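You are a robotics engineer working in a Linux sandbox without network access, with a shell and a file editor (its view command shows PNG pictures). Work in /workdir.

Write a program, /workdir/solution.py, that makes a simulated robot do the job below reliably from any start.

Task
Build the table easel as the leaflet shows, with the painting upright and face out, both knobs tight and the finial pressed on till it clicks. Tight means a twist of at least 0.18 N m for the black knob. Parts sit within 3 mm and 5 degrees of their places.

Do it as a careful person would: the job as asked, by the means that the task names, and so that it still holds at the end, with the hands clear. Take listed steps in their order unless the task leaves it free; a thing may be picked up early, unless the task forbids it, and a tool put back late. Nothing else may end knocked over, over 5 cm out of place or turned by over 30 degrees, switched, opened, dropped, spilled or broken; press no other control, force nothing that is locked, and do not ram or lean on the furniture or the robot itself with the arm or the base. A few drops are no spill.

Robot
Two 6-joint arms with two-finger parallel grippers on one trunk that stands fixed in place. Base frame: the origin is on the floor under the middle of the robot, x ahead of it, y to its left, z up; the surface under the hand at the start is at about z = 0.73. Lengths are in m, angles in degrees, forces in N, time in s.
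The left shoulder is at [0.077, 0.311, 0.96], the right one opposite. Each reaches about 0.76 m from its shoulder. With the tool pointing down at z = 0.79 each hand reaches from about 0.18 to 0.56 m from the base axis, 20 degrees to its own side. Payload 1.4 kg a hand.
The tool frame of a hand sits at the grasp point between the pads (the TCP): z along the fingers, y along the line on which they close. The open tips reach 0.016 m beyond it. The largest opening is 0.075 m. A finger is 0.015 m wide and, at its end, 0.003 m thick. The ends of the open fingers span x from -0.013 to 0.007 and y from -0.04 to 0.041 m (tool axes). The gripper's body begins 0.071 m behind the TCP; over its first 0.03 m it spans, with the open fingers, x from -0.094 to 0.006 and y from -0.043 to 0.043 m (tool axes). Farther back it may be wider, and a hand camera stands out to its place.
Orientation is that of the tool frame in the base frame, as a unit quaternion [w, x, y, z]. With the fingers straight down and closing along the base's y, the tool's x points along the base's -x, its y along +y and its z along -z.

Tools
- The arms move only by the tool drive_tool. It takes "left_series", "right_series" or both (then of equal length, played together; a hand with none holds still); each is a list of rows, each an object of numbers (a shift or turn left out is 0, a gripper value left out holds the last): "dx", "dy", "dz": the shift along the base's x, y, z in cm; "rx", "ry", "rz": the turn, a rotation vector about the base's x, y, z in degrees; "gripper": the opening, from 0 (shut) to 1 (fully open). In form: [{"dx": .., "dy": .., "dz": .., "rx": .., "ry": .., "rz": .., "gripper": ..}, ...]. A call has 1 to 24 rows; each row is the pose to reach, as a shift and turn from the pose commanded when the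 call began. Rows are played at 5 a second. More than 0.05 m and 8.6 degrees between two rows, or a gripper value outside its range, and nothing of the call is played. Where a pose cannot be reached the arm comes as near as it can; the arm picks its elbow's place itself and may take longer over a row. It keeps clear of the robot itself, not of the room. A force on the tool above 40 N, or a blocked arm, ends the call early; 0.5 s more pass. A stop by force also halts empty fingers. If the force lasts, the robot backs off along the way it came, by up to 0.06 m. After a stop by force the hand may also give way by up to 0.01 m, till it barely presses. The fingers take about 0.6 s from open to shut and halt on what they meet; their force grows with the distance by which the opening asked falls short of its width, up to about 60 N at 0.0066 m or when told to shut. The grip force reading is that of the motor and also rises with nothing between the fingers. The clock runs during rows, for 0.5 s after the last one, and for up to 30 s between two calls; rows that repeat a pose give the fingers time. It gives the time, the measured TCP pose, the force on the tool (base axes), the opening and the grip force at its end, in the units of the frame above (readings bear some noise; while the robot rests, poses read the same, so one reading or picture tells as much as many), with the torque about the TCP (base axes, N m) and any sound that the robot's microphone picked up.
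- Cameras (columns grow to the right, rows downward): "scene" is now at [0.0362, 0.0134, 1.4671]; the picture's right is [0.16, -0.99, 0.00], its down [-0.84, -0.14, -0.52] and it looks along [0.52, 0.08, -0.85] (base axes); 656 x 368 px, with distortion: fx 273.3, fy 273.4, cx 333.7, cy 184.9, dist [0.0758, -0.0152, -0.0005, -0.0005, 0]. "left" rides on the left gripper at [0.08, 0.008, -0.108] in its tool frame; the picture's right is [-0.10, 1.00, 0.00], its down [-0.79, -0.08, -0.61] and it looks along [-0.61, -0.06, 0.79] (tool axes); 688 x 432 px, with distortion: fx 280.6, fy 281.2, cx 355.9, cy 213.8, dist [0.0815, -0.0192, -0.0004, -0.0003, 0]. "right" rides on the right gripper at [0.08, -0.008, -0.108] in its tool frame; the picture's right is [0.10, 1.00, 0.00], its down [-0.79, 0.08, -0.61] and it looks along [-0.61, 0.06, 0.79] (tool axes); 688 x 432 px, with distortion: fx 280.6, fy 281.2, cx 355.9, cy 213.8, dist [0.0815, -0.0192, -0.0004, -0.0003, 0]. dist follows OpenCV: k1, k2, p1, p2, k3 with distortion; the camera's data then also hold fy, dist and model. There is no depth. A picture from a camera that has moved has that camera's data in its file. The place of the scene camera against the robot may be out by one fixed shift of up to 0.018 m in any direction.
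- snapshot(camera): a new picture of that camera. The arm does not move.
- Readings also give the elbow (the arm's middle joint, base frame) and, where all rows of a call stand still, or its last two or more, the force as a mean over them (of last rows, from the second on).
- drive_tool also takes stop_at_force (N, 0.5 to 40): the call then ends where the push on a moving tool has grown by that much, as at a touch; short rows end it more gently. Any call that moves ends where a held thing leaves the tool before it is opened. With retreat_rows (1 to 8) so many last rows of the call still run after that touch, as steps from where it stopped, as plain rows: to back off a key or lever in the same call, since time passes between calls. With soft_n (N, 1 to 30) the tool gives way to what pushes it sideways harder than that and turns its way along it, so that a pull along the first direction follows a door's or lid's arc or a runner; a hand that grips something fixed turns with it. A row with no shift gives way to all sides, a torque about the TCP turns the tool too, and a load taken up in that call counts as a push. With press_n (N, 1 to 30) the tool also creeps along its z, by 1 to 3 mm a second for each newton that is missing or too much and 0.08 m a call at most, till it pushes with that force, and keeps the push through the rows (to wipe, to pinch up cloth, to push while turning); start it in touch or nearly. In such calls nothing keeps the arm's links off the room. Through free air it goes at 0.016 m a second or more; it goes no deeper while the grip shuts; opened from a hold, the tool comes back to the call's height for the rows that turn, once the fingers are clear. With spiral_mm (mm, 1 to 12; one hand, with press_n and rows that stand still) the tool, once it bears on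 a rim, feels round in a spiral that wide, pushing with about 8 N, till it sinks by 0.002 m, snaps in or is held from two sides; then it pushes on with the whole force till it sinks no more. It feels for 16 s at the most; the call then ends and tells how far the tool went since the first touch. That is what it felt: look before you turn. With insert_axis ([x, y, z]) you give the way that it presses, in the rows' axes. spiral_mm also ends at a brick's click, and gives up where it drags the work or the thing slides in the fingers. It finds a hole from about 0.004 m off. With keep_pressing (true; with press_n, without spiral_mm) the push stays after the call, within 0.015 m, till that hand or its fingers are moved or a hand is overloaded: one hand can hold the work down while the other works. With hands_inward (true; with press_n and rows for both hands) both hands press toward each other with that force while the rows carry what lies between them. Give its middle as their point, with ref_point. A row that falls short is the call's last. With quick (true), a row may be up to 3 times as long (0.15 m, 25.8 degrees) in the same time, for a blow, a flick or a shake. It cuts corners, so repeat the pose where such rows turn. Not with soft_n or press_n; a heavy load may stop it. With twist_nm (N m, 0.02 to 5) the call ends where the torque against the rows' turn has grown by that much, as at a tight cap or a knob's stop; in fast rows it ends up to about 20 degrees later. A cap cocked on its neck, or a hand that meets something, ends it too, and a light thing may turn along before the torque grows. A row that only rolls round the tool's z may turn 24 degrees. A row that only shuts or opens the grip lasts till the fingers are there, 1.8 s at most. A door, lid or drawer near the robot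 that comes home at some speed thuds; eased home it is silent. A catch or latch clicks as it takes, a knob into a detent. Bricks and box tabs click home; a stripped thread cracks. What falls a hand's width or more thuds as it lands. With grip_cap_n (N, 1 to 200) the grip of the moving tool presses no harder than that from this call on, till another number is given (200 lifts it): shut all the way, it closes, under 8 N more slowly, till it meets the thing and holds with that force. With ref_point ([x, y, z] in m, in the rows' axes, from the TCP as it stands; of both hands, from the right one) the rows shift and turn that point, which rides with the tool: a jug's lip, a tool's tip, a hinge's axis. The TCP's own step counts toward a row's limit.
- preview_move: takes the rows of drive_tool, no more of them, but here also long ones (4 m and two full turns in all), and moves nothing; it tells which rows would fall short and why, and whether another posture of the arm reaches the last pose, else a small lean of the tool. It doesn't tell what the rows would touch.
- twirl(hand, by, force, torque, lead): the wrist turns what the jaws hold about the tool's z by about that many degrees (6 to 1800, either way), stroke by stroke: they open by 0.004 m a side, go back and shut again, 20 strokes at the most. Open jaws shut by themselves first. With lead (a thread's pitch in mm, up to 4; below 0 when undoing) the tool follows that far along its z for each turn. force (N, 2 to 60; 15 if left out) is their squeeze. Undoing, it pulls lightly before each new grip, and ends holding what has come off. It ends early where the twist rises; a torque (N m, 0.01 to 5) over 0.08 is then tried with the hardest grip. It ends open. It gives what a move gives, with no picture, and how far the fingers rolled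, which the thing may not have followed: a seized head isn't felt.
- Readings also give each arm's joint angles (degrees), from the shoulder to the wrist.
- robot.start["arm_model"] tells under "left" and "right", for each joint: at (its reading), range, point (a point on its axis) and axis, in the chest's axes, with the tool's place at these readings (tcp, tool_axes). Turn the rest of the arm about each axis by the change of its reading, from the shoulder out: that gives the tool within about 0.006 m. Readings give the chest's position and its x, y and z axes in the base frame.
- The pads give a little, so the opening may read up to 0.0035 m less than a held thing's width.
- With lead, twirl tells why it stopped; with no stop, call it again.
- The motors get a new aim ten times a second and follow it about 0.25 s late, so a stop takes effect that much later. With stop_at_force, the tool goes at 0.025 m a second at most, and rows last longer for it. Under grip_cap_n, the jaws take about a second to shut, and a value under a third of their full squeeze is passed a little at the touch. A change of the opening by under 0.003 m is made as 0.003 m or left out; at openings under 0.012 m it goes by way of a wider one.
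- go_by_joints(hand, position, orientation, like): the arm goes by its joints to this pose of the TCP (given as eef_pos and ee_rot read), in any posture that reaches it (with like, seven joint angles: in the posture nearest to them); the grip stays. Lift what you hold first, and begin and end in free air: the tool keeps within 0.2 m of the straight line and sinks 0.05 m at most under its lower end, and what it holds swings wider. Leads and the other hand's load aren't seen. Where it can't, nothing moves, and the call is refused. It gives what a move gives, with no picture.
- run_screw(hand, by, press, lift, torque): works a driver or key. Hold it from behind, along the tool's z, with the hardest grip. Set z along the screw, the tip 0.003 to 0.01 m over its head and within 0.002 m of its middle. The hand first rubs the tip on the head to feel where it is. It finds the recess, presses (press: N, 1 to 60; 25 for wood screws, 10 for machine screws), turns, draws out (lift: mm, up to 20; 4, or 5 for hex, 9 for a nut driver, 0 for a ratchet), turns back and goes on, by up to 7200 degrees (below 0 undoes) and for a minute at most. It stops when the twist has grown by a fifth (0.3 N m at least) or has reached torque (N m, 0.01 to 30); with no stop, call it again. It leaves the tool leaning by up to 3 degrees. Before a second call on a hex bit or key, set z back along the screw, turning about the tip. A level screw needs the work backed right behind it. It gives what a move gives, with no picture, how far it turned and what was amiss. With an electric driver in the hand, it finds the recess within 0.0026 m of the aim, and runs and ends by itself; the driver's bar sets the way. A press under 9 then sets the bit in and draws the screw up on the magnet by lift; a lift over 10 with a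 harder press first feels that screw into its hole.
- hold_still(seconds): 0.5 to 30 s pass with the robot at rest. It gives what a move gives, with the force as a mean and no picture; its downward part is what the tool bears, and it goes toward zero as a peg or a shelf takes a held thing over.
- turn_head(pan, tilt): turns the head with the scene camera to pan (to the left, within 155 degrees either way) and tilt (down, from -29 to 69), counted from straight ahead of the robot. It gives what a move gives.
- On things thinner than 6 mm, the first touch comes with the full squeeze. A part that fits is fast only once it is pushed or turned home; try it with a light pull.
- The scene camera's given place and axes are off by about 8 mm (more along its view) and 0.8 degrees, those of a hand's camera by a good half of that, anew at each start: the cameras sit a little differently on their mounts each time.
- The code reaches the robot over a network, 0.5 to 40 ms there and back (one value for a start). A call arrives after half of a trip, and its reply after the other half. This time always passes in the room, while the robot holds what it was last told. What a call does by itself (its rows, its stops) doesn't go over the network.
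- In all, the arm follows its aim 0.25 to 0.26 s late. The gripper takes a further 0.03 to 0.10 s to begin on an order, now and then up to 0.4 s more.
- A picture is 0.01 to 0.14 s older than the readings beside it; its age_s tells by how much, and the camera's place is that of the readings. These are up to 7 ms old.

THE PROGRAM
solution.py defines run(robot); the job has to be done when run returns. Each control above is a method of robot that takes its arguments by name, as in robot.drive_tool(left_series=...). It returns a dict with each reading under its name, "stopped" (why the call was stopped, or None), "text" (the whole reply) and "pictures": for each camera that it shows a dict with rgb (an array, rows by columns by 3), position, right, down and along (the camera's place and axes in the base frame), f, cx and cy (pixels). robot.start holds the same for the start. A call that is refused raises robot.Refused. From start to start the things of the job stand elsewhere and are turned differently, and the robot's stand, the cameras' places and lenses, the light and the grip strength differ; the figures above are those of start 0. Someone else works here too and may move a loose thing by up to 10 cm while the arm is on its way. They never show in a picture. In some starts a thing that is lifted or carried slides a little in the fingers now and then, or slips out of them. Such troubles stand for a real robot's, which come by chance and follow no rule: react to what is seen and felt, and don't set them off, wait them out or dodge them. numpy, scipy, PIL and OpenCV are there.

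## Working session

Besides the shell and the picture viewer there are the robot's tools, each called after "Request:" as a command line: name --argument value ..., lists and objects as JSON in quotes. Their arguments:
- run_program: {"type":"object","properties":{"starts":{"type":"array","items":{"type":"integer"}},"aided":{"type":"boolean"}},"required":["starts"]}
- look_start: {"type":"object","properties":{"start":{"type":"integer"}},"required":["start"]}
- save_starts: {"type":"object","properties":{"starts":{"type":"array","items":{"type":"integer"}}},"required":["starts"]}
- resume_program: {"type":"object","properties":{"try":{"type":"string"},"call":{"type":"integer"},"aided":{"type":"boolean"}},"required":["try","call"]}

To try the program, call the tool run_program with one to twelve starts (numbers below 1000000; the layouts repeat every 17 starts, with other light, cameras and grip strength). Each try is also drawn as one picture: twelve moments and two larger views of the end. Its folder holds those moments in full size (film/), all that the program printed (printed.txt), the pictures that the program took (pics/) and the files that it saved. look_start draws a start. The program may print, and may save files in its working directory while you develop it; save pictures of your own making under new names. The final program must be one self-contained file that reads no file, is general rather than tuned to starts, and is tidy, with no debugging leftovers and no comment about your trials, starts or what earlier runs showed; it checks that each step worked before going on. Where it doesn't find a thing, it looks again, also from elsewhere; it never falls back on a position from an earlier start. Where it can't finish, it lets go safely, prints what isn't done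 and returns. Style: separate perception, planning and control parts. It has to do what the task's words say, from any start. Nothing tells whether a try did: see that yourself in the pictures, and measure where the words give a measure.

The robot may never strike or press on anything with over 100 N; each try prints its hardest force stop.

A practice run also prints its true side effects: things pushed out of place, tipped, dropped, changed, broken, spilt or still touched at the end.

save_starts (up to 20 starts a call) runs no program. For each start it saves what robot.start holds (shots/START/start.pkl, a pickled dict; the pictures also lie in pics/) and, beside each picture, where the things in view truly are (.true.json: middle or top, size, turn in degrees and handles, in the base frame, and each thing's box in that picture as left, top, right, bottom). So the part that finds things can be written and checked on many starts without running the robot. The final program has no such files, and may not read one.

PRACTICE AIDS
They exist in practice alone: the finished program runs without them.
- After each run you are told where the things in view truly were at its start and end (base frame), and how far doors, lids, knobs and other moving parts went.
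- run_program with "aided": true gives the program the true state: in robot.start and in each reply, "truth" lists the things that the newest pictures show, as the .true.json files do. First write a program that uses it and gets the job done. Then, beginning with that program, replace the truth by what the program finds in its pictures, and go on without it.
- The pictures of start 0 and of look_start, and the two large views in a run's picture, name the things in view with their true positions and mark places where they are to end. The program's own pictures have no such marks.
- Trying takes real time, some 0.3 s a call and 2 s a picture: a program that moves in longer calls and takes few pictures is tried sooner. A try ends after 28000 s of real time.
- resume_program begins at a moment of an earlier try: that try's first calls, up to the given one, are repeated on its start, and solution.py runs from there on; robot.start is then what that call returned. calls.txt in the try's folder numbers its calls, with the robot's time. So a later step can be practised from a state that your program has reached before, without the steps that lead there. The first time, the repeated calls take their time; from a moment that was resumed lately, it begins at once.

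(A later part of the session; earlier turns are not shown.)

```bash
cd /workdir/dev && cat src/h_space.py src/i_motion.py src/j_routes.py
```

```text
# ======================================================================
# Planning, part 1: obstacles and grasps
# ======================================================================

class Space:
    """The obstacles of one moment, from (shape, pose) pairs."""

    def __init__(self, placed):
        self.solids = []
        for shape, T in placed:
            for solid in shape.solids:
                corners, normals = apply(T, solid.corners), solid.planes[:, :3] @ T[:3, :3].T
                self.solids.append((corners.min(0), corners.max(0), normals.T.astype(np.float32),
                                    (solid.planes[:, 3] - normals @ T[:3, 3]).astype(np.float32)))

    def clearance(self, balls, enough=0.03, table=True):
        """For each set of balls (... x m x 4), about how far it is from any obstacle, up to `enough`."""
        flat = balls.reshape(-1, 4).astype(np.float32)
        x, y, z, r = np.ascontiguousarray(flat.T)
        gap = np.minimum(z - r - TABLE_Z, enough) if table else np.full(len(r), enough)
        reach = r + enough
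        lows, highs = (x - reach, y - reach, z - reach), (x + reach, y + reach, z + reach)
        least, most = np.array([a.min(initial=9) for a in lows]), np.array([a.max(initial=-9) for a in highs])
        for low, high, normals, offsets in self.solids:
            if np.any(least > high) or np.any(most < low):
                continue
            near = np.flatnonzero((lows[2] < high[2]) & (lows[1] < high[1]) & (highs[1] > low[1]))
            near = near[(lows[0][near] < high[0]) & (highs[0][near] > low[0]) & (highs[2][near] > low[2])]
            gap[near] = np.minimum(gap[near], (flat[near, :3] @ normals + offsets).max(1, initial=-9) - r[near])
        return gap.reshape(balls.shape[:-1]).min(-1)


@dataclass(eq=False)
class Grasps:
    """Parallel arrays: the tool's pose in the part's axes, the width gripped, and a cost."""
    tool: np.ndarray
    width: np.ndarray
    cost: np.ndarray

    def __len__(self):
        return len(self.cost)

    def pick(self, which):
        return Grasps(self.tool[which], self.width[which], self.cost[which])

    def costing(self, cost):
        """Those with a finite cost, cheapest first."""
        return Grasps(self.tool, self.width, cost).pick(np.argsort(cost)[:np.isfinite(cost).sum()])

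    @property
    def traits(self):
        return np.c_[self.tool[:, :3, 3] / 0.03, self.tool[:, :3, 2] / 0.35, self.tool[:, :3, 1] / 0.5]

    def variety(self, count):
        """Some of the cheapest ones, no two of them much alike."""
        return self.pick(np.array(distinct(self.traits, -self.cost, 1.0, count), int))

    def moved(self, motions):
        """Each of them after each of the motions."""
        tools = (motions[None] @ self.tool[:, None]).reshape(-1, 4, 4)
        return Grasps(tools, np.repeat(self.width, len(motions)), np.repeat(self.cost, len(motions)))


# Where on the pad a grip's middle may lie (x and z in mm), and at what cost.
PAD_SPOTS = ((-5, 2, 0.0), (-3, 7, 0.25), (-1, 10.5, 0.7), (0, 13, 1.1), (3, 12.8, 1.3))


@functools.cache
def grasps_of(kind):
    """All the ways in which a hand can hold that kind of part."""
    tools, widths, costs = [], [], []
    own = Space([(kind.shape, np.eye(4))])
    for middle, axis, width, cost in kind.grips:
        start = frame(axis, X if abs(axis[2]) > 0.9 else Z, np.multiply(middle, MM))
        for flip, (x, z, pad_cost) in itertools.product((1,) if kind.is_round and axis[2] == 0 else (1, -1), PAD_SPOTS):
            around = np.array([start @ turn_z(a) @ turn_x(flip * 90 * DEG) @ turn_y(90 * DEG) @ at_mm(-x, 0, -z)
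                               for a in np.arange(0, 360, 7.5) * DEG])
            balls = place_balls(around, hand_balls((width + 8) * MM))
            fits = own.clearance(balls, table=False) > 2 * MM
            tools += list(around[fits])
            widths += [width * MM] * fits.sum()
            costs += [cost + pad_cost] * fits.sum()
    return Grasps(np.array(tools), np.array(widths), np.array(costs))


# ======================================================================
# Planning, part 2: paths, and places from which to look
# ======================================================================

PARKED = np.array([-30, 0, 92, 78, 90, -20]) * DEG
RAISED = np.array([0, -20, 85, 55, 90, 0]) * DEG
JOINT_REACH = np.array([0.45, 0.5, 0.4, 0.28, 0.22, 0.13])
LEEWAY = 18 * MM


class Setback(Exception):
    """Something did not go as planned; the message tells what."""


class Missing(Setback):
    def __init__(self, thing, what="is not where it was"):
        super().__init__(f"the {thing.kind.name} {what}")
        self.thing = thing


def join_trees(ends, targets, advance):
    """Grows a tree of ways from each end toward the targets, till they meet; gives the whole way."""
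    trees = [[[end]] for end in ends]

    def grow(tree, target):
        way = tree[np.linalg.norm(([way[-1] for way in tree] - target) * JOINT_REACH, axis=1).argmin()]
        tree.append(way + [advance(way[-1], target)])
        return tree[-1]

    for k, target in enumerate([ends[1], *targets]):
        first = grow(trees[k % 2], target)
        second = grow(trees[1 - k % 2], first[-1])
        if second[-1] is first[-1]:
            return (first + second[-2::-1])[::1 - 2 * (k % 2)]
    return None


def straightened(way, is_free):
    """Leaves out corners of a way, and draws the others in."""
    way = list(way)
    for share in (0.5, 0.25, 0.25, 0.0):
        k = 1
        while k < len(way) - 1:
            if is_free(way[k - 1], way[k + 1]):
                del way[k]
                continue
            for pull in ((way[k - 1] + way[k + 1]) / 2, way[k - 1], way[k + 1]) if share else ():
                corner = way[k] + share * (pull - way[k])
                if is_free(way[k - 1], corner) and is_free(corner, way[k + 1]):
                    way[k] = corner
            k += 1
    return np.array(way)


class MotionPlanner:
    def __init__(self, world):
        self.world = world
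        self.random = np.random.default_rng(0)

    def space(self, without=None, arm=None, more=()):
        """The room and all things at rest, maybe without one of them and with one arm and its load."""
        things = [thing for thing in self.world.things if thing.known and thing is not without and thing.holder in (None, arm)]
        placed = self.world.room + [(thing.shape, thing.pose) for thing in things] + list(more)
        return Space(placed + (arm_shapes(arm.frames, arm.opening) if arm else []))

    def body(self, hand):
        """The balls of a hand and of what it holds."""
        held = self.world.held_by(hand)
        return np.concatenate([hand_balls(hand.opening)] + ([place_balls(held.local, held.kind.balls)] if held else []))

    def clearance(self, hand, q, space, table=True):
        return space.clearance(arm_balls(hand.frames_at(q), self.body(hand)), table=table)

    def detours(self, hand, start, goal, count):
        """Postures to go by: the two ends lifted and drawn back, and others between and around them."""
        normal = self.random.normal
        tools = tool_at(hand.name, np.array([start, goal]))[self.random.integers(2, size=count)]
        back = np.abs(normal(size=(count, 1))) * 0.06 * tools[:, :3, 2]
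        aside = np.c_[normal(size=(count, 2)) * 0.04, np.abs(normal(size=count)) * 0.2]
        tools[:, :3, 3] += aside * self.random.random((count, 1)) - back
        between = start + self.random.random((count, 1)) * (goal - start)
        between += self.random.random((count, 1)) * (RAISED - between) * (0, 1, 1, 0.5, 0.5, 0) + normal(size=(count, 6)) * 18 * DEG
        postures = np.r_[joints_for(hand.name, tools), between]
        return self.random.permutation(postures[joint_room(postures) > 3 * DEG])

    def path(self, hand, goal):
        """Postures between which the arm can go straight to the goal, clear of everything, or None."""
        if not np.all(np.isfinite(goal)):
            raise Setback(f"the {hand.name} arm cannot reach that far")
        space = self.space(arm=self.world.other(hand))
        ends = np.array([hand.q, goal])
        at_ends = self.clearance(hand, ends, space)

        def advance(a, b, leeway):
            """The farthest posture on the straight way from a to b that the arm gets to."""
            postures = np.linspace(a, b, 2 + int(np.abs(a - b) @ JOINT_REACH / 0.012))
            away = np.linalg.norm((postures[:, None] - ends) * JOINT_REACH, axis=2)
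            needed = np.minimum((at_ends - 1.5 * MM + 5 * leeway * away).min(1), leeway)
            for k in range(0, len(postures), 14):
                blocked = self.clearance(hand, postures[k:k + 14], space) <= needed[k:k + 14]
                if blocked.any():
                    return postures[max(k + blocked.argmax() - 3, 0)]
            return b

        for count, leeway in ((40, 1.5 * LEEWAY), (150, LEEWAY), (200, 0.7 * LEEWAY), (300, 0.45 * LEEWAY)):
            way = join_trees(ends, self.detours(hand, *ends, count), functools.partial(advance, leeway=leeway))
            if way is not None:
                return straightened(way, lambda a, b: advance(a, b, leeway) is b)[1:]
        return None

    def outlooks(self, hand, focus, space, distances, count):
        """Free postures, unlike each other, in which the hand's camera has the focus in plain sight."""
        tries = 6000
        toward = unit(self.random.normal(size=(tries, 3)))
        toward[:, 2] = np.abs(toward[:, 2])
        distance = self.random.uniform(*distances, (tries, 1))
        aside = np.c_[self.random.uniform(-0.5, 0.5, tries), self.random.uniform(-0.5, -0.1, tries), np.ones(tries)]
        cameras = frame(-toward, self.random.normal(size=(tries, 3)), focus + toward * distance) @ inverse(frame(aside, X))
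        postures = hand.rough_joints(cameras @ inverse(hand.camera.local))
        good = np.flatnonzero(joint_room(postures) > 5 * DEG)[:900]
        sight = focus + toward[good, None] * np.linspace(0.045, distance[good, 0], 10, axis=1)[..., None]
        good = good[space.clearance(np.concatenate([sight, np.zeros(sight.shape[:2] + (1,))], 2)) > 3 * MM]
        good = good[self.clearance(hand, postures[good], space) > 1.4 * LEEWAY] if len(good) else good
        effort = distance[good, 0] + 0.05 * np.linalg.norm((postures[good] - hand.q) * JOINT_REACH, axis=1)
        return postures[good[distinct(toward[good], -effort, 0.3, count)]]

    def best_outlook(self, hand, nodes, focus, doubt, space, distances=(0.13, 0.27)):
        """The posture whose picture of the nodes would leave the least doubt(covariance), and that doubt."""
        now, best = hand.q, (None, math.inf)
        for posture in [now] + list(self.outlooks(hand, focus, space, distances, 14)):
            hand.q = posture
            view = View(self.world, hand.lens, hand.camera)
            view.aim(spread(0.7, 0.15))
            left = doubt(view.promise(nodes)) * (1 + 0.3 * np.linalg.norm((posture - now) * JOINT_REACH))
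            best = min(best, (posture, left), key=lambda pair: pair[1])
        hand.q = now
        return best
# ======================================================================
# Planning, part 3: which hand takes a part how, and whether it has to change hands
# ======================================================================

BACK_OFF = 40 * MM
STAND_OFF = 22 * MM
TAKING_SLACK = 12 * MM
LEAVING_SLACK = 7 * MM
DEAD_END = 12.0


@dataclass(eq=False)
class Berth:
    """Where a part is taken or put: its pose (or several), the shift that brings it clear, and extra costs."""
    pose: np.ndarray
    clear: np.ndarray
    slack: float
    weigh: object = None
    grasps: dict = None

    @property
    def stations(self):
        """The tool's way: (motion in the room, motion in its own axes, slack of the fingers). The first three are its ends."""
        count = math.ceil(np.linalg.norm(self.clear) / 0.03)
        return ([(np.eye(4), shift(z=-back), self.slack) for back in (0, BACK_OFF)]
                + [(shift(*self.clear * k / count), np.eye(4), 0.0) for k in range(count, 0, -1)])


@dataclass(eq=False)
class Route:
    """The grasp to begin with, and the part's next pose: its goal, a meeting with the other hand, or the table."""
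    cost: float
    hand: Hand
    grasp: Grasps
    then: str
    pose: np.ndarray
    next_grasp: Grasps = None


def resting(T, kind):
    return Berth(T, Z * (0.045 if kind.name == "painting" else 0.03), TAKING_SLACK)


def stroke_lengths(cost):
    """For each spin of a round part, how many further ones, clockwise, are workable too."""
    workable, length = np.isfinite(cost), np.zeros(cost.shape, int)
    for k in range(1, 14):
        workable = workable & np.isfinite(np.roll(cost, k, axis=-2))
        length += workable
    return length


def goal_of(step, easel):
    """The berth at which a step's part is let go."""
    out = easel[:3, :3] @ step.out

    def weigh(tools, cost):
        slant = 1 + tools[..., :3, 2] @ out
        if step.kind.name == "knob":
            length = stroke_lengths(cost)
            return np.where(length >= 4, cost + 10 / np.maximum(length, 1) + 2 * slant, np.inf)
        return cost + 3 * slant if step.kind.name == "finial" else cost

    return Berth(easel @ step.lifted(0), out * (step.travel + STAND_OFF), LEAVING_SLACK, weigh)


def room_cost(room):
    return 0.9 * np.exp(-room / (12 * DEG))


def gap_cost(gap):
    return 1.2 * np.exp(-gap / (2.5 * MM))


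def cheapest(routes):
    return min((route for route in routes if route), key=lambda route: route.cost, default=None)


class RoutePlanner(MotionPlanner):
    def rate(self, hand, kind, grasps, berth, space, lenient=False):
        """The cost of working at the berth, for each of its poses, each look-alike pose and each grasp."""
        tools = berth.pose[..., None, None, :, :] @ kind.alike()[:, None] @ grasps.tool
        flat, width = tools.reshape(-1, 4, 4), np.broadcast_to(grasps.width, tools.shape[:-2]).ravel()
        stations = berth.stations
        room, gap = np.full((2, len(flat)), np.inf)
        live = np.arange(len(flat))
        for before, after, _ in stations[:3]:
            postures = hand.rough_joints(before @ flat[live] @ after)
            room[live] = np.minimum(room[live], joint_room(postures))
            live = live[room[live] > (0.5 if lenient else 4) * DEG]
        for every, (before, after, slack) in itertools.product((7, 1), stations):
            for across in np.unique(width[live]):
                some = live[width[live] == across]
                frames = hand.frames_for(before @ flat[some] @ after)
                balls = hand_balls(min(across + slack, FULL_OPENING))[::-every]
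                gap[some] = np.minimum(gap[some], space.clearance(arm_balls(frames, balls), 0.012))
            live = live[gap[live] > (-1.5 if lenient else 1.0) * MM]
        cost = np.full(len(flat), np.inf)
        cost[live] = room_cost(room[live]) + gap_cost(gap[live])
        cost = cost.reshape(tools.shape[:-2])
        return berth.weigh(tools, cost) if berth.weigh else cost

    def takers(self, thing, space):
        """For each hand, the grasps by which it can take the part where it lies, or the one it has."""
        if thing.holder:
            grasp = Grasps(inverse(thing.local)[None], np.array([thing.width]), np.zeros(1))
            return {hand: grasp.pick(slice(int(hand is thing.holder))) for hand in self.world.hands.values()}
        grasps, alike, found = grasps_of(thing.kind), thing.kind.alike(), {}
        for hand in self.world.hands.values():
            cost = self.rate(hand, thing.kind, grasps, resting(thing.pose, thing.kind), space)
            found[hand] = Grasps(alike[cost.argmin(0)] @ grasps.tool, grasps.width, None).costing(grasps.cost + cost.min(0))
        return found

    def finishers(self, kind, goal, space):
        """For each hand, the grasps by which it can put the part at the goal."""
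        if goal.grasps is None:
            grasps = grasps_of(kind)
            goal.grasps = {hand: grasps.costing(grasps.cost + self.rate(hand, kind, grasps, goal, space).min(0))
                           for hand in self.world.hands.values()}
        return goal.grasps

    def direct(self, hand, kind, grasps, goal, space, lenient):
        if not len(grasps):
            return None
        cost = self.rate(hand, kind, grasps, goal, space, lenient) + grasps.cost
        like, best = np.unravel_index(cost.argmin(), cost.shape)
        if np.isfinite(cost.min()):
            return Route(cost.min(), hand, grasps.pick([best]), "goal", goal.pose @ kind.alike()[like])

    @functools.cache
    def meeting_postures(self, hand):
        """Postures that put a hand where the other one can come, too."""
        postures = self.random.uniform(JOINT_LOW, JOINT_HIGH, (400000, 6))
        postures = postures[(joint_room(postures) > 14 * DEG) & (np.abs(postures[:, 0] - 25 * DEG) < 65 * DEG)]
        x, y, z = tool_at(hand.name, postures)[:, :3, 3].T
        return postures[(np.abs(x - 0.4) < 0.16) & (np.abs(y) < 0.25) & (np.abs(z - 1.0) < 0.17)][:2500]

    def by_other_hand(self, giver, kind, gives, takes, space):
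        """The best way to pass the part from one hand to the other."""
        taker, drawn_back = self.world.other(giver), shift(z=-BACK_OFF)
        if not len(gives) or not len(takes):
            return None
        postures = self.meeting_postures(giver)
        postures = postures[space.clearance(arm_balls(giver.frames_at(postures), hand_balls(0.05)[::-3]), 0.05) > 2.5 * LEEWAY]
        tools = giver.frames_at(postures)[:, 6]
        own_room = np.minimum(joint_room(postures), joint_room(giver.rough_joints(tools @ drawn_back)))
        gives, takes = gives.variety(24), takes.variety(60).moved(kind.alike(30 * DEG))
        options = []
        for a, (give, width, cost) in enumerate(zip(gives.tool, gives.width, gives.cost)):
            hand = Space(hand_shapes(give, width + LEAVING_SLACK))
            gap = np.array([hand.clearance(place_balls(takes.tool, hand_balls(across + TAKING_SLACK)), 0.02, table=False)
                            for across in (takes.width.min(), takes.width.max())]).min(0)
            fitting = takes.costing(np.where(gap > 4 * MM, takes.cost + np.exp(-gap / (8 * MM)), np.inf)).variety(10)
            for b, take in enumerate(fitting.tool):
                second = tools @ inverse(give) @ take
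                room = np.minimum(own_room, joint_room(taker.rough_joints(second)))
                live = np.flatnonzero(room > 7 * DEG)
                room = np.minimum(room[live], joint_room(taker.rough_joints(second[live] @ drawn_back)))
                live, room = live[room > 7 * DEG], room[room > 7 * DEG]
                total = cost + fitting.cost[b] + room_cost(room) + 2 * (tools[live, 2, 3] - 0.85)
                options += [(total[k], a, fitting.pick([b]), live[k]) for k in np.argsort(total)[:4]]
        for cost, a, take, k in sorted(options, key=lambda option: option[0])[:120]:
            part = tools[k] @ inverse(gives.tool[a])
            frames = taker.frames_for(part @ take.tool @ np.array([np.eye(4), drawn_back]))
            first = Space(arm_shapes(giver.frames_at(postures[k]), gives.width[a])[2:])
            balls = arm_balls(frames, hand_balls(FULL_OPENING))
            if (min(space.clearance(balls, 0.05).min(), space.clearance(place_balls(part, kind.balls), 0.05)) > 2 * LEEWAY
                    and first.clearance(arm_balls(frames, BODY_BALLS)).min() > 12 * MM):
                return Route(cost + 2.0, giver, gives.pick([a]), "other hand", part, take)

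    def there_and_back(self, hand, kind, gives, finishes, space):
        """A way to pass the part to the other hand, so that this one can take it anew."""
        between, routes = grasps_of(kind).variety(40), []
        for k in range(len(between) if len(gives) and len(finishes) else 0):
            back = self.by_other_hand(self.world.other(hand), kind, between.pick([k]), finishes, space)
            there = back and self.by_other_hand(hand, kind, gives, between.pick([k]), space)
            if there:
                there.cost += back.cost
                routes.append(there)
        return cheapest(routes)

    def free_spots(self, kind, space, count):
        """Poses in which the part could lie on the bare table."""
        spots = np.array([shift(x, y, TABLE_Z) @ turn_z(yaw) @ kind.rests[int(rest * kind.steady)] for x, y, yaw, rest in
                          self.random.uniform((0.22, -0.45, 0, 0), (0.52, 0.45, 2 * math.pi, 1), (12 * count, 4))])
        return spots[space.clearance(place_balls(spots, kind.balls), table=False) > 0.02][:count]

    def by_table(self, kind, takers, finishers, space):
        """The best way to put the part down so that it can be taken anew, if possible by one of the finishers."""
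        spots = self.free_spots(kind, space, 30 if kind.is_round else 150)
        if not len(spots):
            return None
        berth, onward, routes = resting(spots, kind), np.full(len(spots), DEAD_END), []
        for hand, grasps in finishers.items():
            if len(grasps):
                grasps = grasps.variety(20)
                onward = np.minimum(onward, (self.rate(hand, kind, grasps, berth, space) + grasps.cost).min((1, 2)))
        for hand, grasps in takers.items():
            if len(grasps):
                grasps = grasps.variety(20)
                cost = self.rate(hand, kind, grasps, berth, space) + grasps.cost + onward[:, None, None]
                spot, like, best = np.unravel_index(cost.argmin(), cost.shape)
                if np.isfinite(cost.min()):
                    routes.append(Route(cost.min() + 1.5, hand, grasps.pick([best]), "table", spots[spot] @ kind.alike()[like]))
        return cheapest(routes)

    def route(self, thing, goal):
        """The best way to get the part from where it is to the goal, or None."""
        kind, space = thing.kind, self.space(without=thing)
        takers = self.takers(thing, space)
        best = cheapest(self.direct(hand, kind, grasps, goal, space, thing.holder is not None) for hand, grasps in takers.items())
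        if best is None or (best.cost > 4.5 and not thing.holder):
            finishers = self.finishers(kind, goal, space)
            best = cheapest([best, self.by_table(kind, takers, finishers, space)] + [
                self.by_other_hand(hand, kind, grasps, finishers[self.world.other(hand)], space)
                for hand, grasps in takers.items() if kind.passable])
            if kind.passable and (best is None or best.cost > DEAD_END):
                best = cheapest([best] + [self.there_and_back(hand, kind, grasps, finishers[hand], space)
                                          for hand, grasps in takers.items()])
        return best

    def easiest(self, things, goal):
        """That one of some like parts which is the easiest to get to the goal, and its route."""
        routes = {thing: self.route(thing, goal) for thing in things}
        best = cheapest(routes.values())
        if best is None:
            raise Setback(f"no hand can reach the {things[0].kind.name}")
        return next(thing for thing in things if routes[thing] is best), best
```

```bash
cd /workdir/dev && cat src/j_site.py src/k_rig.py src/l_skills.py
```

```text
# ======================================================================
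# Planning, part 4: where to stand the base, so that the short arms reach every step
# ======================================================================

CHANGE_OF_HANDS, CHANGE_OF_GRIP = 3.0, 6.0


class SitePlanner(RoutePlanner):
    def free_sites(self):
        base = self.world.one("base")
        sites = np.array([shift(x, y, TABLE_Z) @ turn_z(yaw) for x in np.arange(0.26, 0.45, 0.02)
                          for y in np.arange(-0.24, 0.25, 0.03) for yaw in np.arange(0, 360, 12) * DEG])
        rim = np.c_[base.shape.skin[:360:3], np.zeros(120)]
        sites = sites[self.space(without=base).clearance(place_balls(sites, rim), table=False) > 0.02]
        return sites[np.linalg.norm(sites[:, :2, 3], axis=1) < 0.47]

    def fetching_costs(self, kind):
        """For each hand and each grasp, what it would cost to get such a part held that way."""
        grasps, costs = grasps_of(kind), []
        for thing in self.world.all(kind.name):
            direct = np.array([self.rate(hand, kind, grasps, resting(thing.pose, kind), self.space(without=thing)).min(0)
                               for hand in self.world.hands.values()])
            passed = np.where(np.isfinite(direct[::-1].min(1, keepdims=True)) & kind.passable, CHANGE_OF_HANDS, CHANGE_OF_GRIP)
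            costs.append(np.minimum(direct, passed))
        return dict(zip(self.world.hands.values(), grasps.cost + np.mean(costs, 0)))

    def reach_costs(self, step, sites, fetching):
        """About what a step would cost at each site, judged by the easel's own parts and the arms' reach."""
        easel, kind, all_grasps = shift(z=TABLE_Z) @ EASEL, step.kind, grasps_of(step.kind)
        berth = goal_of(step, easel)
        built = Space([(earlier.kind.shape, easel @ earlier.place) for earlier in STEPS[:STEPS.index(step)]])
        tools = berth.pose @ kind.alike()[:, None] @ all_grasps.tool
        gap = np.full(tools.shape[:2], np.inf)
        for (before, after, slack), across in itertools.product(berth.stations, np.unique(all_grasps.width)):
            some = (all_grasps.width == across) & (gap > MM)
            balls = place_balls(before @ tools[some] @ after, hand_balls(across + slack)[::-4])
            gap[some] = np.minimum(gap[some], built.clearance(balls, 0.012))
        tightness = np.where(gap > MM, gap_cost(np.maximum(gap, 0)), np.inf)
        best = np.full(len(sites), np.inf)
        for hand, cost in fetching.items():
            traits = all_grasps.traits
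            chosen = np.unique(np.concatenate([
                distinct(traits, -(own + tightness.min(0)), 1.0, 12 if kind.is_round else 50) for own in (cost, all_grasps.cost)]))
            chosen = chosen[np.isfinite(tightness.min(0)[chosen])]
            on_table = (sites @ shift(z=-TABLE_Z))[:, None, None]
            room = np.min([joint_room(hand.rough_joints(on_table @ (before @ tools[:, chosen] @ after)))
                           for before, after, _ in berth.stations[:3]], 0)
            costs = np.where(room > 6 * DEG, room_cost(room) + tightness[:, chosen], np.inf)
            best = np.minimum(best, (berth.weigh(tools[:, chosen], costs) + cost[chosen]).min((1, 2)))
        return best

    def rehearse(self, site):
        """What the routes of all steps would cost with the base at a site."""
        before, waiting, total = self.world.values(), list(self.world.things), 0.0
        try:
            for step in STEPS:
                goal = goal_of(step, site @ EASEL) if step.hosts else resting(site, step.kind)
                thing, route = self.easiest([thing for thing in waiting if thing.kind is step.kind], goal)
                thing.local = site @ EASEL @ step.place
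                waiting.remove(thing)
                total += route.cost
                note("   ", step.name, "%.1f" % route.cost, route.hand.name, route.then)  # DEV
        except Setback as setback:
            note("   ", setback)  # DEV
            total += 100 * len(waiting)
        self.world.restore(before)
        return total

    def site(self):
        """The best pose for the base."""
        sites = self.free_sites()
        costs = np.zeros(len(sites))
        for name in ("ledge", "knob", "peg", "painting", "finial", "upright", "mast", "holder", "rail", "collar"):
            fetching = self.fetching_costs(KINDS[name])
            for step in (step for step in STEPS if step.kind.name == name):
                costs += np.minimum(np.concatenate([self.reach_costs(step, sites, fetching)]), 30)
                hopeful = np.argsort(costs)[:max(150, len(costs) // 2)]
                sites, costs = sites[hopeful], costs[hopeful]
        traits = np.c_[sites[:, :2, 3] / 0.04, sites[:, :2, 0] / 0.3]
        best = (math.inf, None)
        for count, k in enumerate(distinct(traits, -costs, 1.0, 12)):
            note("  site", sites[k, :2, 3], round(heading(sites[k]) / DEG), "%.1f" % costs[k])  # DEV
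            best = min(best, (self.rehearse(sites[k]), sites[k]), key=lambda pair: pair[0])
            if best[0] < costs[k] + 6 or (best[0] < 100 and count >= 3):
                break
        return best[1]
# ======================================================================
# Control, part 1: moving the soft arms, and keeping the belief up to date
# ======================================================================

STIFFNESS = np.array([80, 80, 80, 10, 10, 10.0])
FRICTION = np.array([0.3, 0.3, 0.45, 0.75, 0.75, 0.78]) * DEG
FRICTION_PER_NM = np.array([0, 0.125, 0.11, 0.3, 0.8, 0]) * DEG
DROOP = np.array([-0.05, 0.2, -0.3, 0.1, 0, -0.1]) * DEG
ROWS_PER_CALL = 24
ROW_SHIFT, ROW_TURN = 0.047, 8.2 * DEG


def eased(rows):
    """Fractions of a way that takes that many rows at full speed, with a soft start and stop."""
    k = np.arange(max(2, math.ceil(rows + 2.1)))
    speed = np.minimum(np.minimum(k + 0.6, k[::-1] + 0.4), 2.5)
    return np.cumsum(speed) / speed.sum()


def rows_between(tools, shift_per_row, turn_per_row):
    """How many rows each step along a series of poses takes."""
    steps = inverse(tools[:-1]) @ tools[1:]
    return np.maximum(np.linalg.norm(steps[:, :3, 3], axis=1) / shift_per_row,
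                      Rotation.from_matrix(steps[:, :3, :3]).magnitude() / turn_per_row)


def directions(start, postures):
    """For each posture of a series, which way (-1 to 1) each joint is going."""
    way, ways = np.zeros(6), []
    for step in np.diff(np.r_[[start], postures], axis=0):
        way = np.clip(way + step / (0.15 * DEG), -1, 1)
        ways.append(way)
    return np.array(ways)


class Rig:
    """Sends the robot's calls. Each command leads its joint by the friction, which is learnt on the way."""

    def __init__(self, robot, world):
        self.robot, self.world = robot, world
        self.trim = {hand: np.zeros((2, 6)) for hand in world.hands.values()}
        self.take_in(robot.start)
        self.aim = {hand: hand.q for hand in world.hands.values()}
        self.adrift = set()

    def take_in(self, reply):
        for name, hand in self.world.hands.items():
            q = joints_for(name, from_quaternion(reply[f"{name}_ee_rot"], reply[f"{name}_eef_pos"]))
            moved = np.zeros(6) if hand.q is None else q - hand.q
            self.world.arm_moved(hand, q, np.clip(hand.came_from + moved / (0.12 * DEG), -1, 1))
            hand.opening = reply[f"{name}_grip_width"]
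        self.reply = reply

    def lead(self, hand, postures, ways):
        torques = gravity_torques(hand.name, postures, hand.load)
        sag = (torques - gravity_torques(hand.name, postures)) / STIFFNESS
        up, down = self.trim[hand]
        return ways * (FRICTION + FRICTION_PER_NM * np.abs(torques) + (up - down) / 2) + DROOP + (up + down) / 2 - sag

    def send(self, hand, aims, opening=None, **options):
        """Plays a series of joint commands, in as many rows and calls as it takes."""
        aims = np.r_[[self.aim[hand]], aims]
        counts = rows_between(tool_at(hand.name, aims), ROW_SHIFT, ROW_TURN).astype(int) + 1
        aims = np.concatenate([np.linspace(a, b, n + 1)[1:] for a, b, n in zip(aims, aims[1:], counts)])
        for part in np.array_split(aims, math.ceil(len(aims) / ROWS_PER_CALL)):
            start, tools = tool_at(hand.name, self.aim[hand]), tool_at(hand.name, part)
            turns = Rotation.from_matrix(tools[:, :3, :3] @ start[:3, :3].T).as_rotvec(degrees=True)
            rows = [dict(zip(("dx", "dy", "dz", "rx", "ry", "rz"), row))
                    for row in np.c_[(tools[:, :3, 3] - start[:3, 3]) * 100, turns].tolist()]
            if opening is not None:
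                rows[0]["gripper"] = float(np.clip(opening / FULL_OPENING, 0, 1))
            self.take_in(self.robot.drive_tool(**{f"{hand.name}_series": rows}, **options))
            self.aim[hand] = part[-1]
            if self.reply["stopped"]:
                self.aim = {arm: arm.q for arm in self.aim}
                self.adrift = set(self.aim)
                held = self.world.held_by(hand)
                if held and "left the tool" in self.reply["stopped"]:
                    raise Missing(held, "slipped out of the fingers")
                raise Setback(f"the {hand.name} arm was stopped: {self.reply['stopped']}")

    def follow(self, hand, postures, push=None, opening=None, free=True):
        """Goes through the postures; `push` is a force and a torque (tool axes) to bear on something meanwhile."""
        if not np.all(np.isfinite(postures)):
            raise Setback(f"the {hand.name} arm cannot reach that far")
        play, start = hand.local[3], hand.q
        ways = directions(start + hand.came_from * play, postures)
        came_from = np.where(np.abs(ways) > 0.9, ways, hand.came_from)
        postures = postures - came_from * play
        postures, ways = np.r_[[start], postures, postures[-1:]], np.r_[0.7 * ways[1:2], ways, ways[-1:]]
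        aims = postures + self.lead(hand, postures, ways)
        if push is not None:
            aims += np.outer(np.minimum(np.arange(len(aims)) / 3, 1), jacobian(hand.name, postures[-1]).T @ push / STIFFNESS)
        self.send(hand, aims, opening)
        moved = (np.abs(hand.q - start) > 0.25 * DEG) & (np.abs(ways[-1]) > 0.9)
        hand.came_from = np.where(moved, ways[-1], hand.came_from)
        miss = postures[-1] - hand.q
        TRACE.append(("move", hand.name, start, postures, aims, hand.q, free, self.reply))  # DEV
        if free:
            lesson = 0.35 * np.clip(miss, -0.7 * DEG, 0.7 * DEG) * np.array([ways[-1] > 0.9, ways[-1] < -0.9])
            self.trim[hand] = np.clip(self.trim[hand] + lesson, -0.8 * DEG, 0.8 * DEG)

    def travel(self, hand, path, opening=None):
        """Goes straight from posture to posture."""
        postures = []
        for a, b in zip(np.r_[[hand.q], path], path):
            fine = np.linspace(a, b, 21)
            rows = np.r_[0, np.cumsum(np.maximum(rows_between(tool_at(hand.name, fine), 0.04, 7 * DEG), np.abs(b - a).max() / (180 * DEG)))]
            postures += [a + t * (b - a) for t in np.interp(eased(rows[-1]) * rows[-1], rows, np.linspace(0, 1, 21))]
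        self.follow(hand, np.array(postures), opening=opening)

    def line(self, hand, goal, speed=0.05, **options):
        """Takes the tool straight to a pose."""
        start = hand.pose
        rows = rows_between(np.array([start, goal]), speed / 5, 4 * DEG)[0]
        self.follow(hand, hand.joints_to_reach(np.array([blend(start, goal, t) for t in eased(rows)])), **options)

    def resync(self, hand):
        """Makes the commanded pose known again after a stop. The arm must be in free air."""
        T = tool_at(hand.name, hand.q)
        x, y, z, w = Rotation.from_matrix(T[:3, :3]).as_quat()
        self.aim[hand] = hand.q
        self.take_in(self.robot.go_by_joints(hand=hand.name, position=T[:3, 3].tolist(), orientation=[w, x, y, z],
                                             like=list(self.reply[f"{hand.name}_joint angles"])))
        self.adrift.discard(hand)

    def grip(self, hand, opening):
        self.send(hand, [self.aim[hand]], opening)

    def picture(self, name):
        return Picture(self.robot.snapshot(camera=name)["pictures"][name])
# ======================================================================
# Control, part 2: looking, taking, passing and putting down
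# ======================================================================

# How a part may lie in the fingers (tool axes): just taken, and after a move.
FRESH_GRIP = spread((0.8, 0.25, 0.8), (0.5, 1.5, 0.5))
CARRIED = spread((0.3, 0.05, 0.3), (0.15, 0.5, 0.15))


class Handling:
    def __init__(self, world, rig, planner):
        self.world, self.rig, self.planner = world, rig, planner

    def go(self, hand, posture, opening=None):
        """Takes a hand to a posture; the other arm makes room if it has to."""
        other = self.world.other(hand)
        gap = self.planner.clearance(hand, posture, Space(arm_shapes(other.frames, other.opening)), table=False)
        path = self.planner.path(hand, posture) if gap > LEEWAY or self.world.held_by(other) else None
        if path is None and not self.world.held_by(other):
            self.park(other)
            path = self.planner.path(hand, posture)
        if path is None:
            raise Setback(f"the {hand.name} arm has no free way")
        self.rig.travel(hand, path, opening)
        self.shake(self.world.held_by(hand), CARRIED)

    def park(self, hand):
        """Takes a hand out of the way, after the other one if that blocks it."""
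        for mover in (hand, self.world.other(hand), hand):
            if np.abs(hand.q - PARKED).max() < 5 * DEG:
                return
            path = self.planner.path(mover, PARKED)
            if path is not None:
                self.rig.travel(mover, path)
                self.shake(self.world.held_by(mover), CARRIED)

    def shake(self, thing, covariance):
        if thing:
            self.world.loosen(thing, spread_at(thing.pose, thing.parent.pose, covariance))

    def stir(self, thing):
        """Whatever lies near a part that is taken or put down may shift a little."""
        for other in self.world.things:
            if other.known and other.parent is None and np.linalg.norm(other.middle - thing.middle) < other.shape.radius + thing.shape.radius:
                self.world.loosen(other, 0.3 ** 2 * other.surprises)

    def look(self, hand, wanted=()):
        """Takes a picture with a hand's camera; tells whether all the wanted things are where they are believed to be."""
        view = View(self.world, self.rig.picture(hand.name), hand.camera)
        TRACE.append(("look", hand.name, dump(self.world), [self.world.things.index(t) for t in wanted], self.rig.robot.count))  # DEV
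        before = [inverse(view.pose) @ t.pose for t in wanted]  # DEV
        if self.world.doubt(hand.camera, hand)[1, 1] > (0.4 * MM) ** 2:
            view.match_fingers()
        near = [thing for thing in self.world.things
                if thing.known and np.linalg.norm(thing.middle - view.pose[:3, 3]) < 0.4 + thing.shape.radius]
        found = view.check(near)
        note("  look", hand.name, "#%d" % self.rig.robot.count, sum(found.values()), "bad:", [t.kind.name for t in found if not found[t]], [(t.kind.name, found.get(t), six(step_between(b, inverse(view.pose) @ t.pose))) for t, b in zip(wanted, before)])  # DEV
        return all(found.get(thing) for thing in wanted)

    def reach(self, hand, goal, tolerance, speed=0.04):
        """Takes the tool straight to a pose, and once more if it comes to rest too far off."""
        for _ in range(3):
            self.rig.line(hand, goal, speed)
            note("  reach", six(step_between(goal, hand.pose)))  # DEV
            if np.linalg.norm(hand.pose[:3, 3] - goal[:3, 3]) < tolerance:
                break

    def take(self, hand, thing, grasp):
        """Takes a part from where it rests, or from the other hand."""
        giver, tool, width = thing.holder, grasp.tool[0], grasp.width[0]
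        self.go(hand, hand.joints_to_reach(thing.pose @ tool @ shift(z=-BACK_OFF)), width + TAKING_SLACK)
        for back in (BACK_OFF, 0.6 * BACK_OFF):
            if not giver:
                self.world.loosen(thing, on_a_level(thing.pose, 0.7, 0.5, 0.3, 0.5))
            if not self.look(hand, [thing]):
                raise Missing(thing)
            self.rig.line(hand, thing.pose @ tool @ shift(z=0.4 * BACK_OFF - back))
        self.reach(hand, thing.pose @ tool, 1.3 * MM)
        off = step_between(hand.pose, thing.pose @ tool) * (1, 0, 1, 0, 1, 0)
        self.rig.grip(hand, max(0.0, width - thing.kind.squeeze))
        note("  grip", hand.opening, width, self.rig.reply[hand.name + "_finger_force"])  # DEV
        if not -4.5 * MM < hand.opening - width < 2.5 * MM:
            self.rig.grip(hand, width + TAKING_SLACK)
            self.rig.line(hand, hand.pose @ shift(z=-BACK_OFF))
            raise Missing(thing)
        T = hand.pose @ nudge(off) @ inverse(tool)
        if giver:
            self.open_and_withdraw(giver, thing.width)
        else:
            self.stir(thing)
        self.world.put(thing, T, spread_at(T, hand.pose, FRESH_GRIP), hand, hand)
        thing.width, thing.place, hand.load = width, None, thing.kind.mass
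        if not giver:
            self.rig.line(hand, shift(*resting(T, thing.kind).clear) @ hand.pose)
        self.look(hand, [thing])

    def open_and_withdraw(self, hand, width):
        self.rig.grip(hand, width + LEAVING_SLACK)
        hand.load = 0.0
        self.rig.line(hand, hand.pose @ shift(z=-BACK_OFF))

    def pass_over(self, thing, route):
        giver = thing.holder
        self.go(giver, giver.joints_to_reach(route.pose @ inverse(thing.local)))
        self.look(giver, [thing])
        self.take(self.world.other(giver), thing, route.next_grasp)

    def put_down(self, thing, spot):
        hand = thing.holder
        self.go(hand, hand.joints_to_reach(shift(z=0.03) @ spot @ inverse(thing.local)))
        self.look(hand, [thing])
        self.rig.line(hand, shift(z=8 * MM) @ spot @ inverse(thing.local))
        self.rig.line(hand, shift(z=-2.5 * MM) @ spot @ inverse(thing.local), 0.02, free=False)
        off = step_between(pose(None, thing.middle), pose(None, thing.middle) @ pose(thing.pose[:3, :3] @ spot[:3, :3].T))
        x, y, _ = thing.middle - apply(spot, thing.shape.middle)
        T = shift(x, y) @ spot @ turn(spot[2, :3] * off[5])
        note("  put down", six(step_between(T, thing.pose)))  # DEV
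        self.stir(thing)
        self.world.put(thing, T, on_a_level(T, 2, 2, 0.5, 0.3))
        self.open_and_withdraw(hand, thing.width)
        if not self.look(hand, [thing]):
            raise Missing(thing)

    def bring(self, thing, goal):
        """Gets the part into a hand that can put it at the goal; gives the look-alike pose that it will have there."""
        for _ in range(7):
            _, route = self.planner.easiest([thing], goal)
            note(" route", thing.kind.name, "%.1f" % route.cost, route.hand.name, route.then, (route.grasp.tool[0, :3, 3] * 1e3).round(), route.grasp.tool[0, :3, 2].round(2), route.grasp.tool[0, :3, 1].round(2), route.pose[:3, 3].round(3))  # DEV
            if not thing.holder:
                self.park(self.world.other(route.hand))
                self.take(route.hand, thing, route.grasp)
            elif route.then == "other hand":
                self.pass_over(thing, route)
            elif route.then == "table":
                self.put_down(thing, route.pose)
            else:
                return route.pose
        raise Setback(f"no way was found to hold the {thing.kind.name} right")
```

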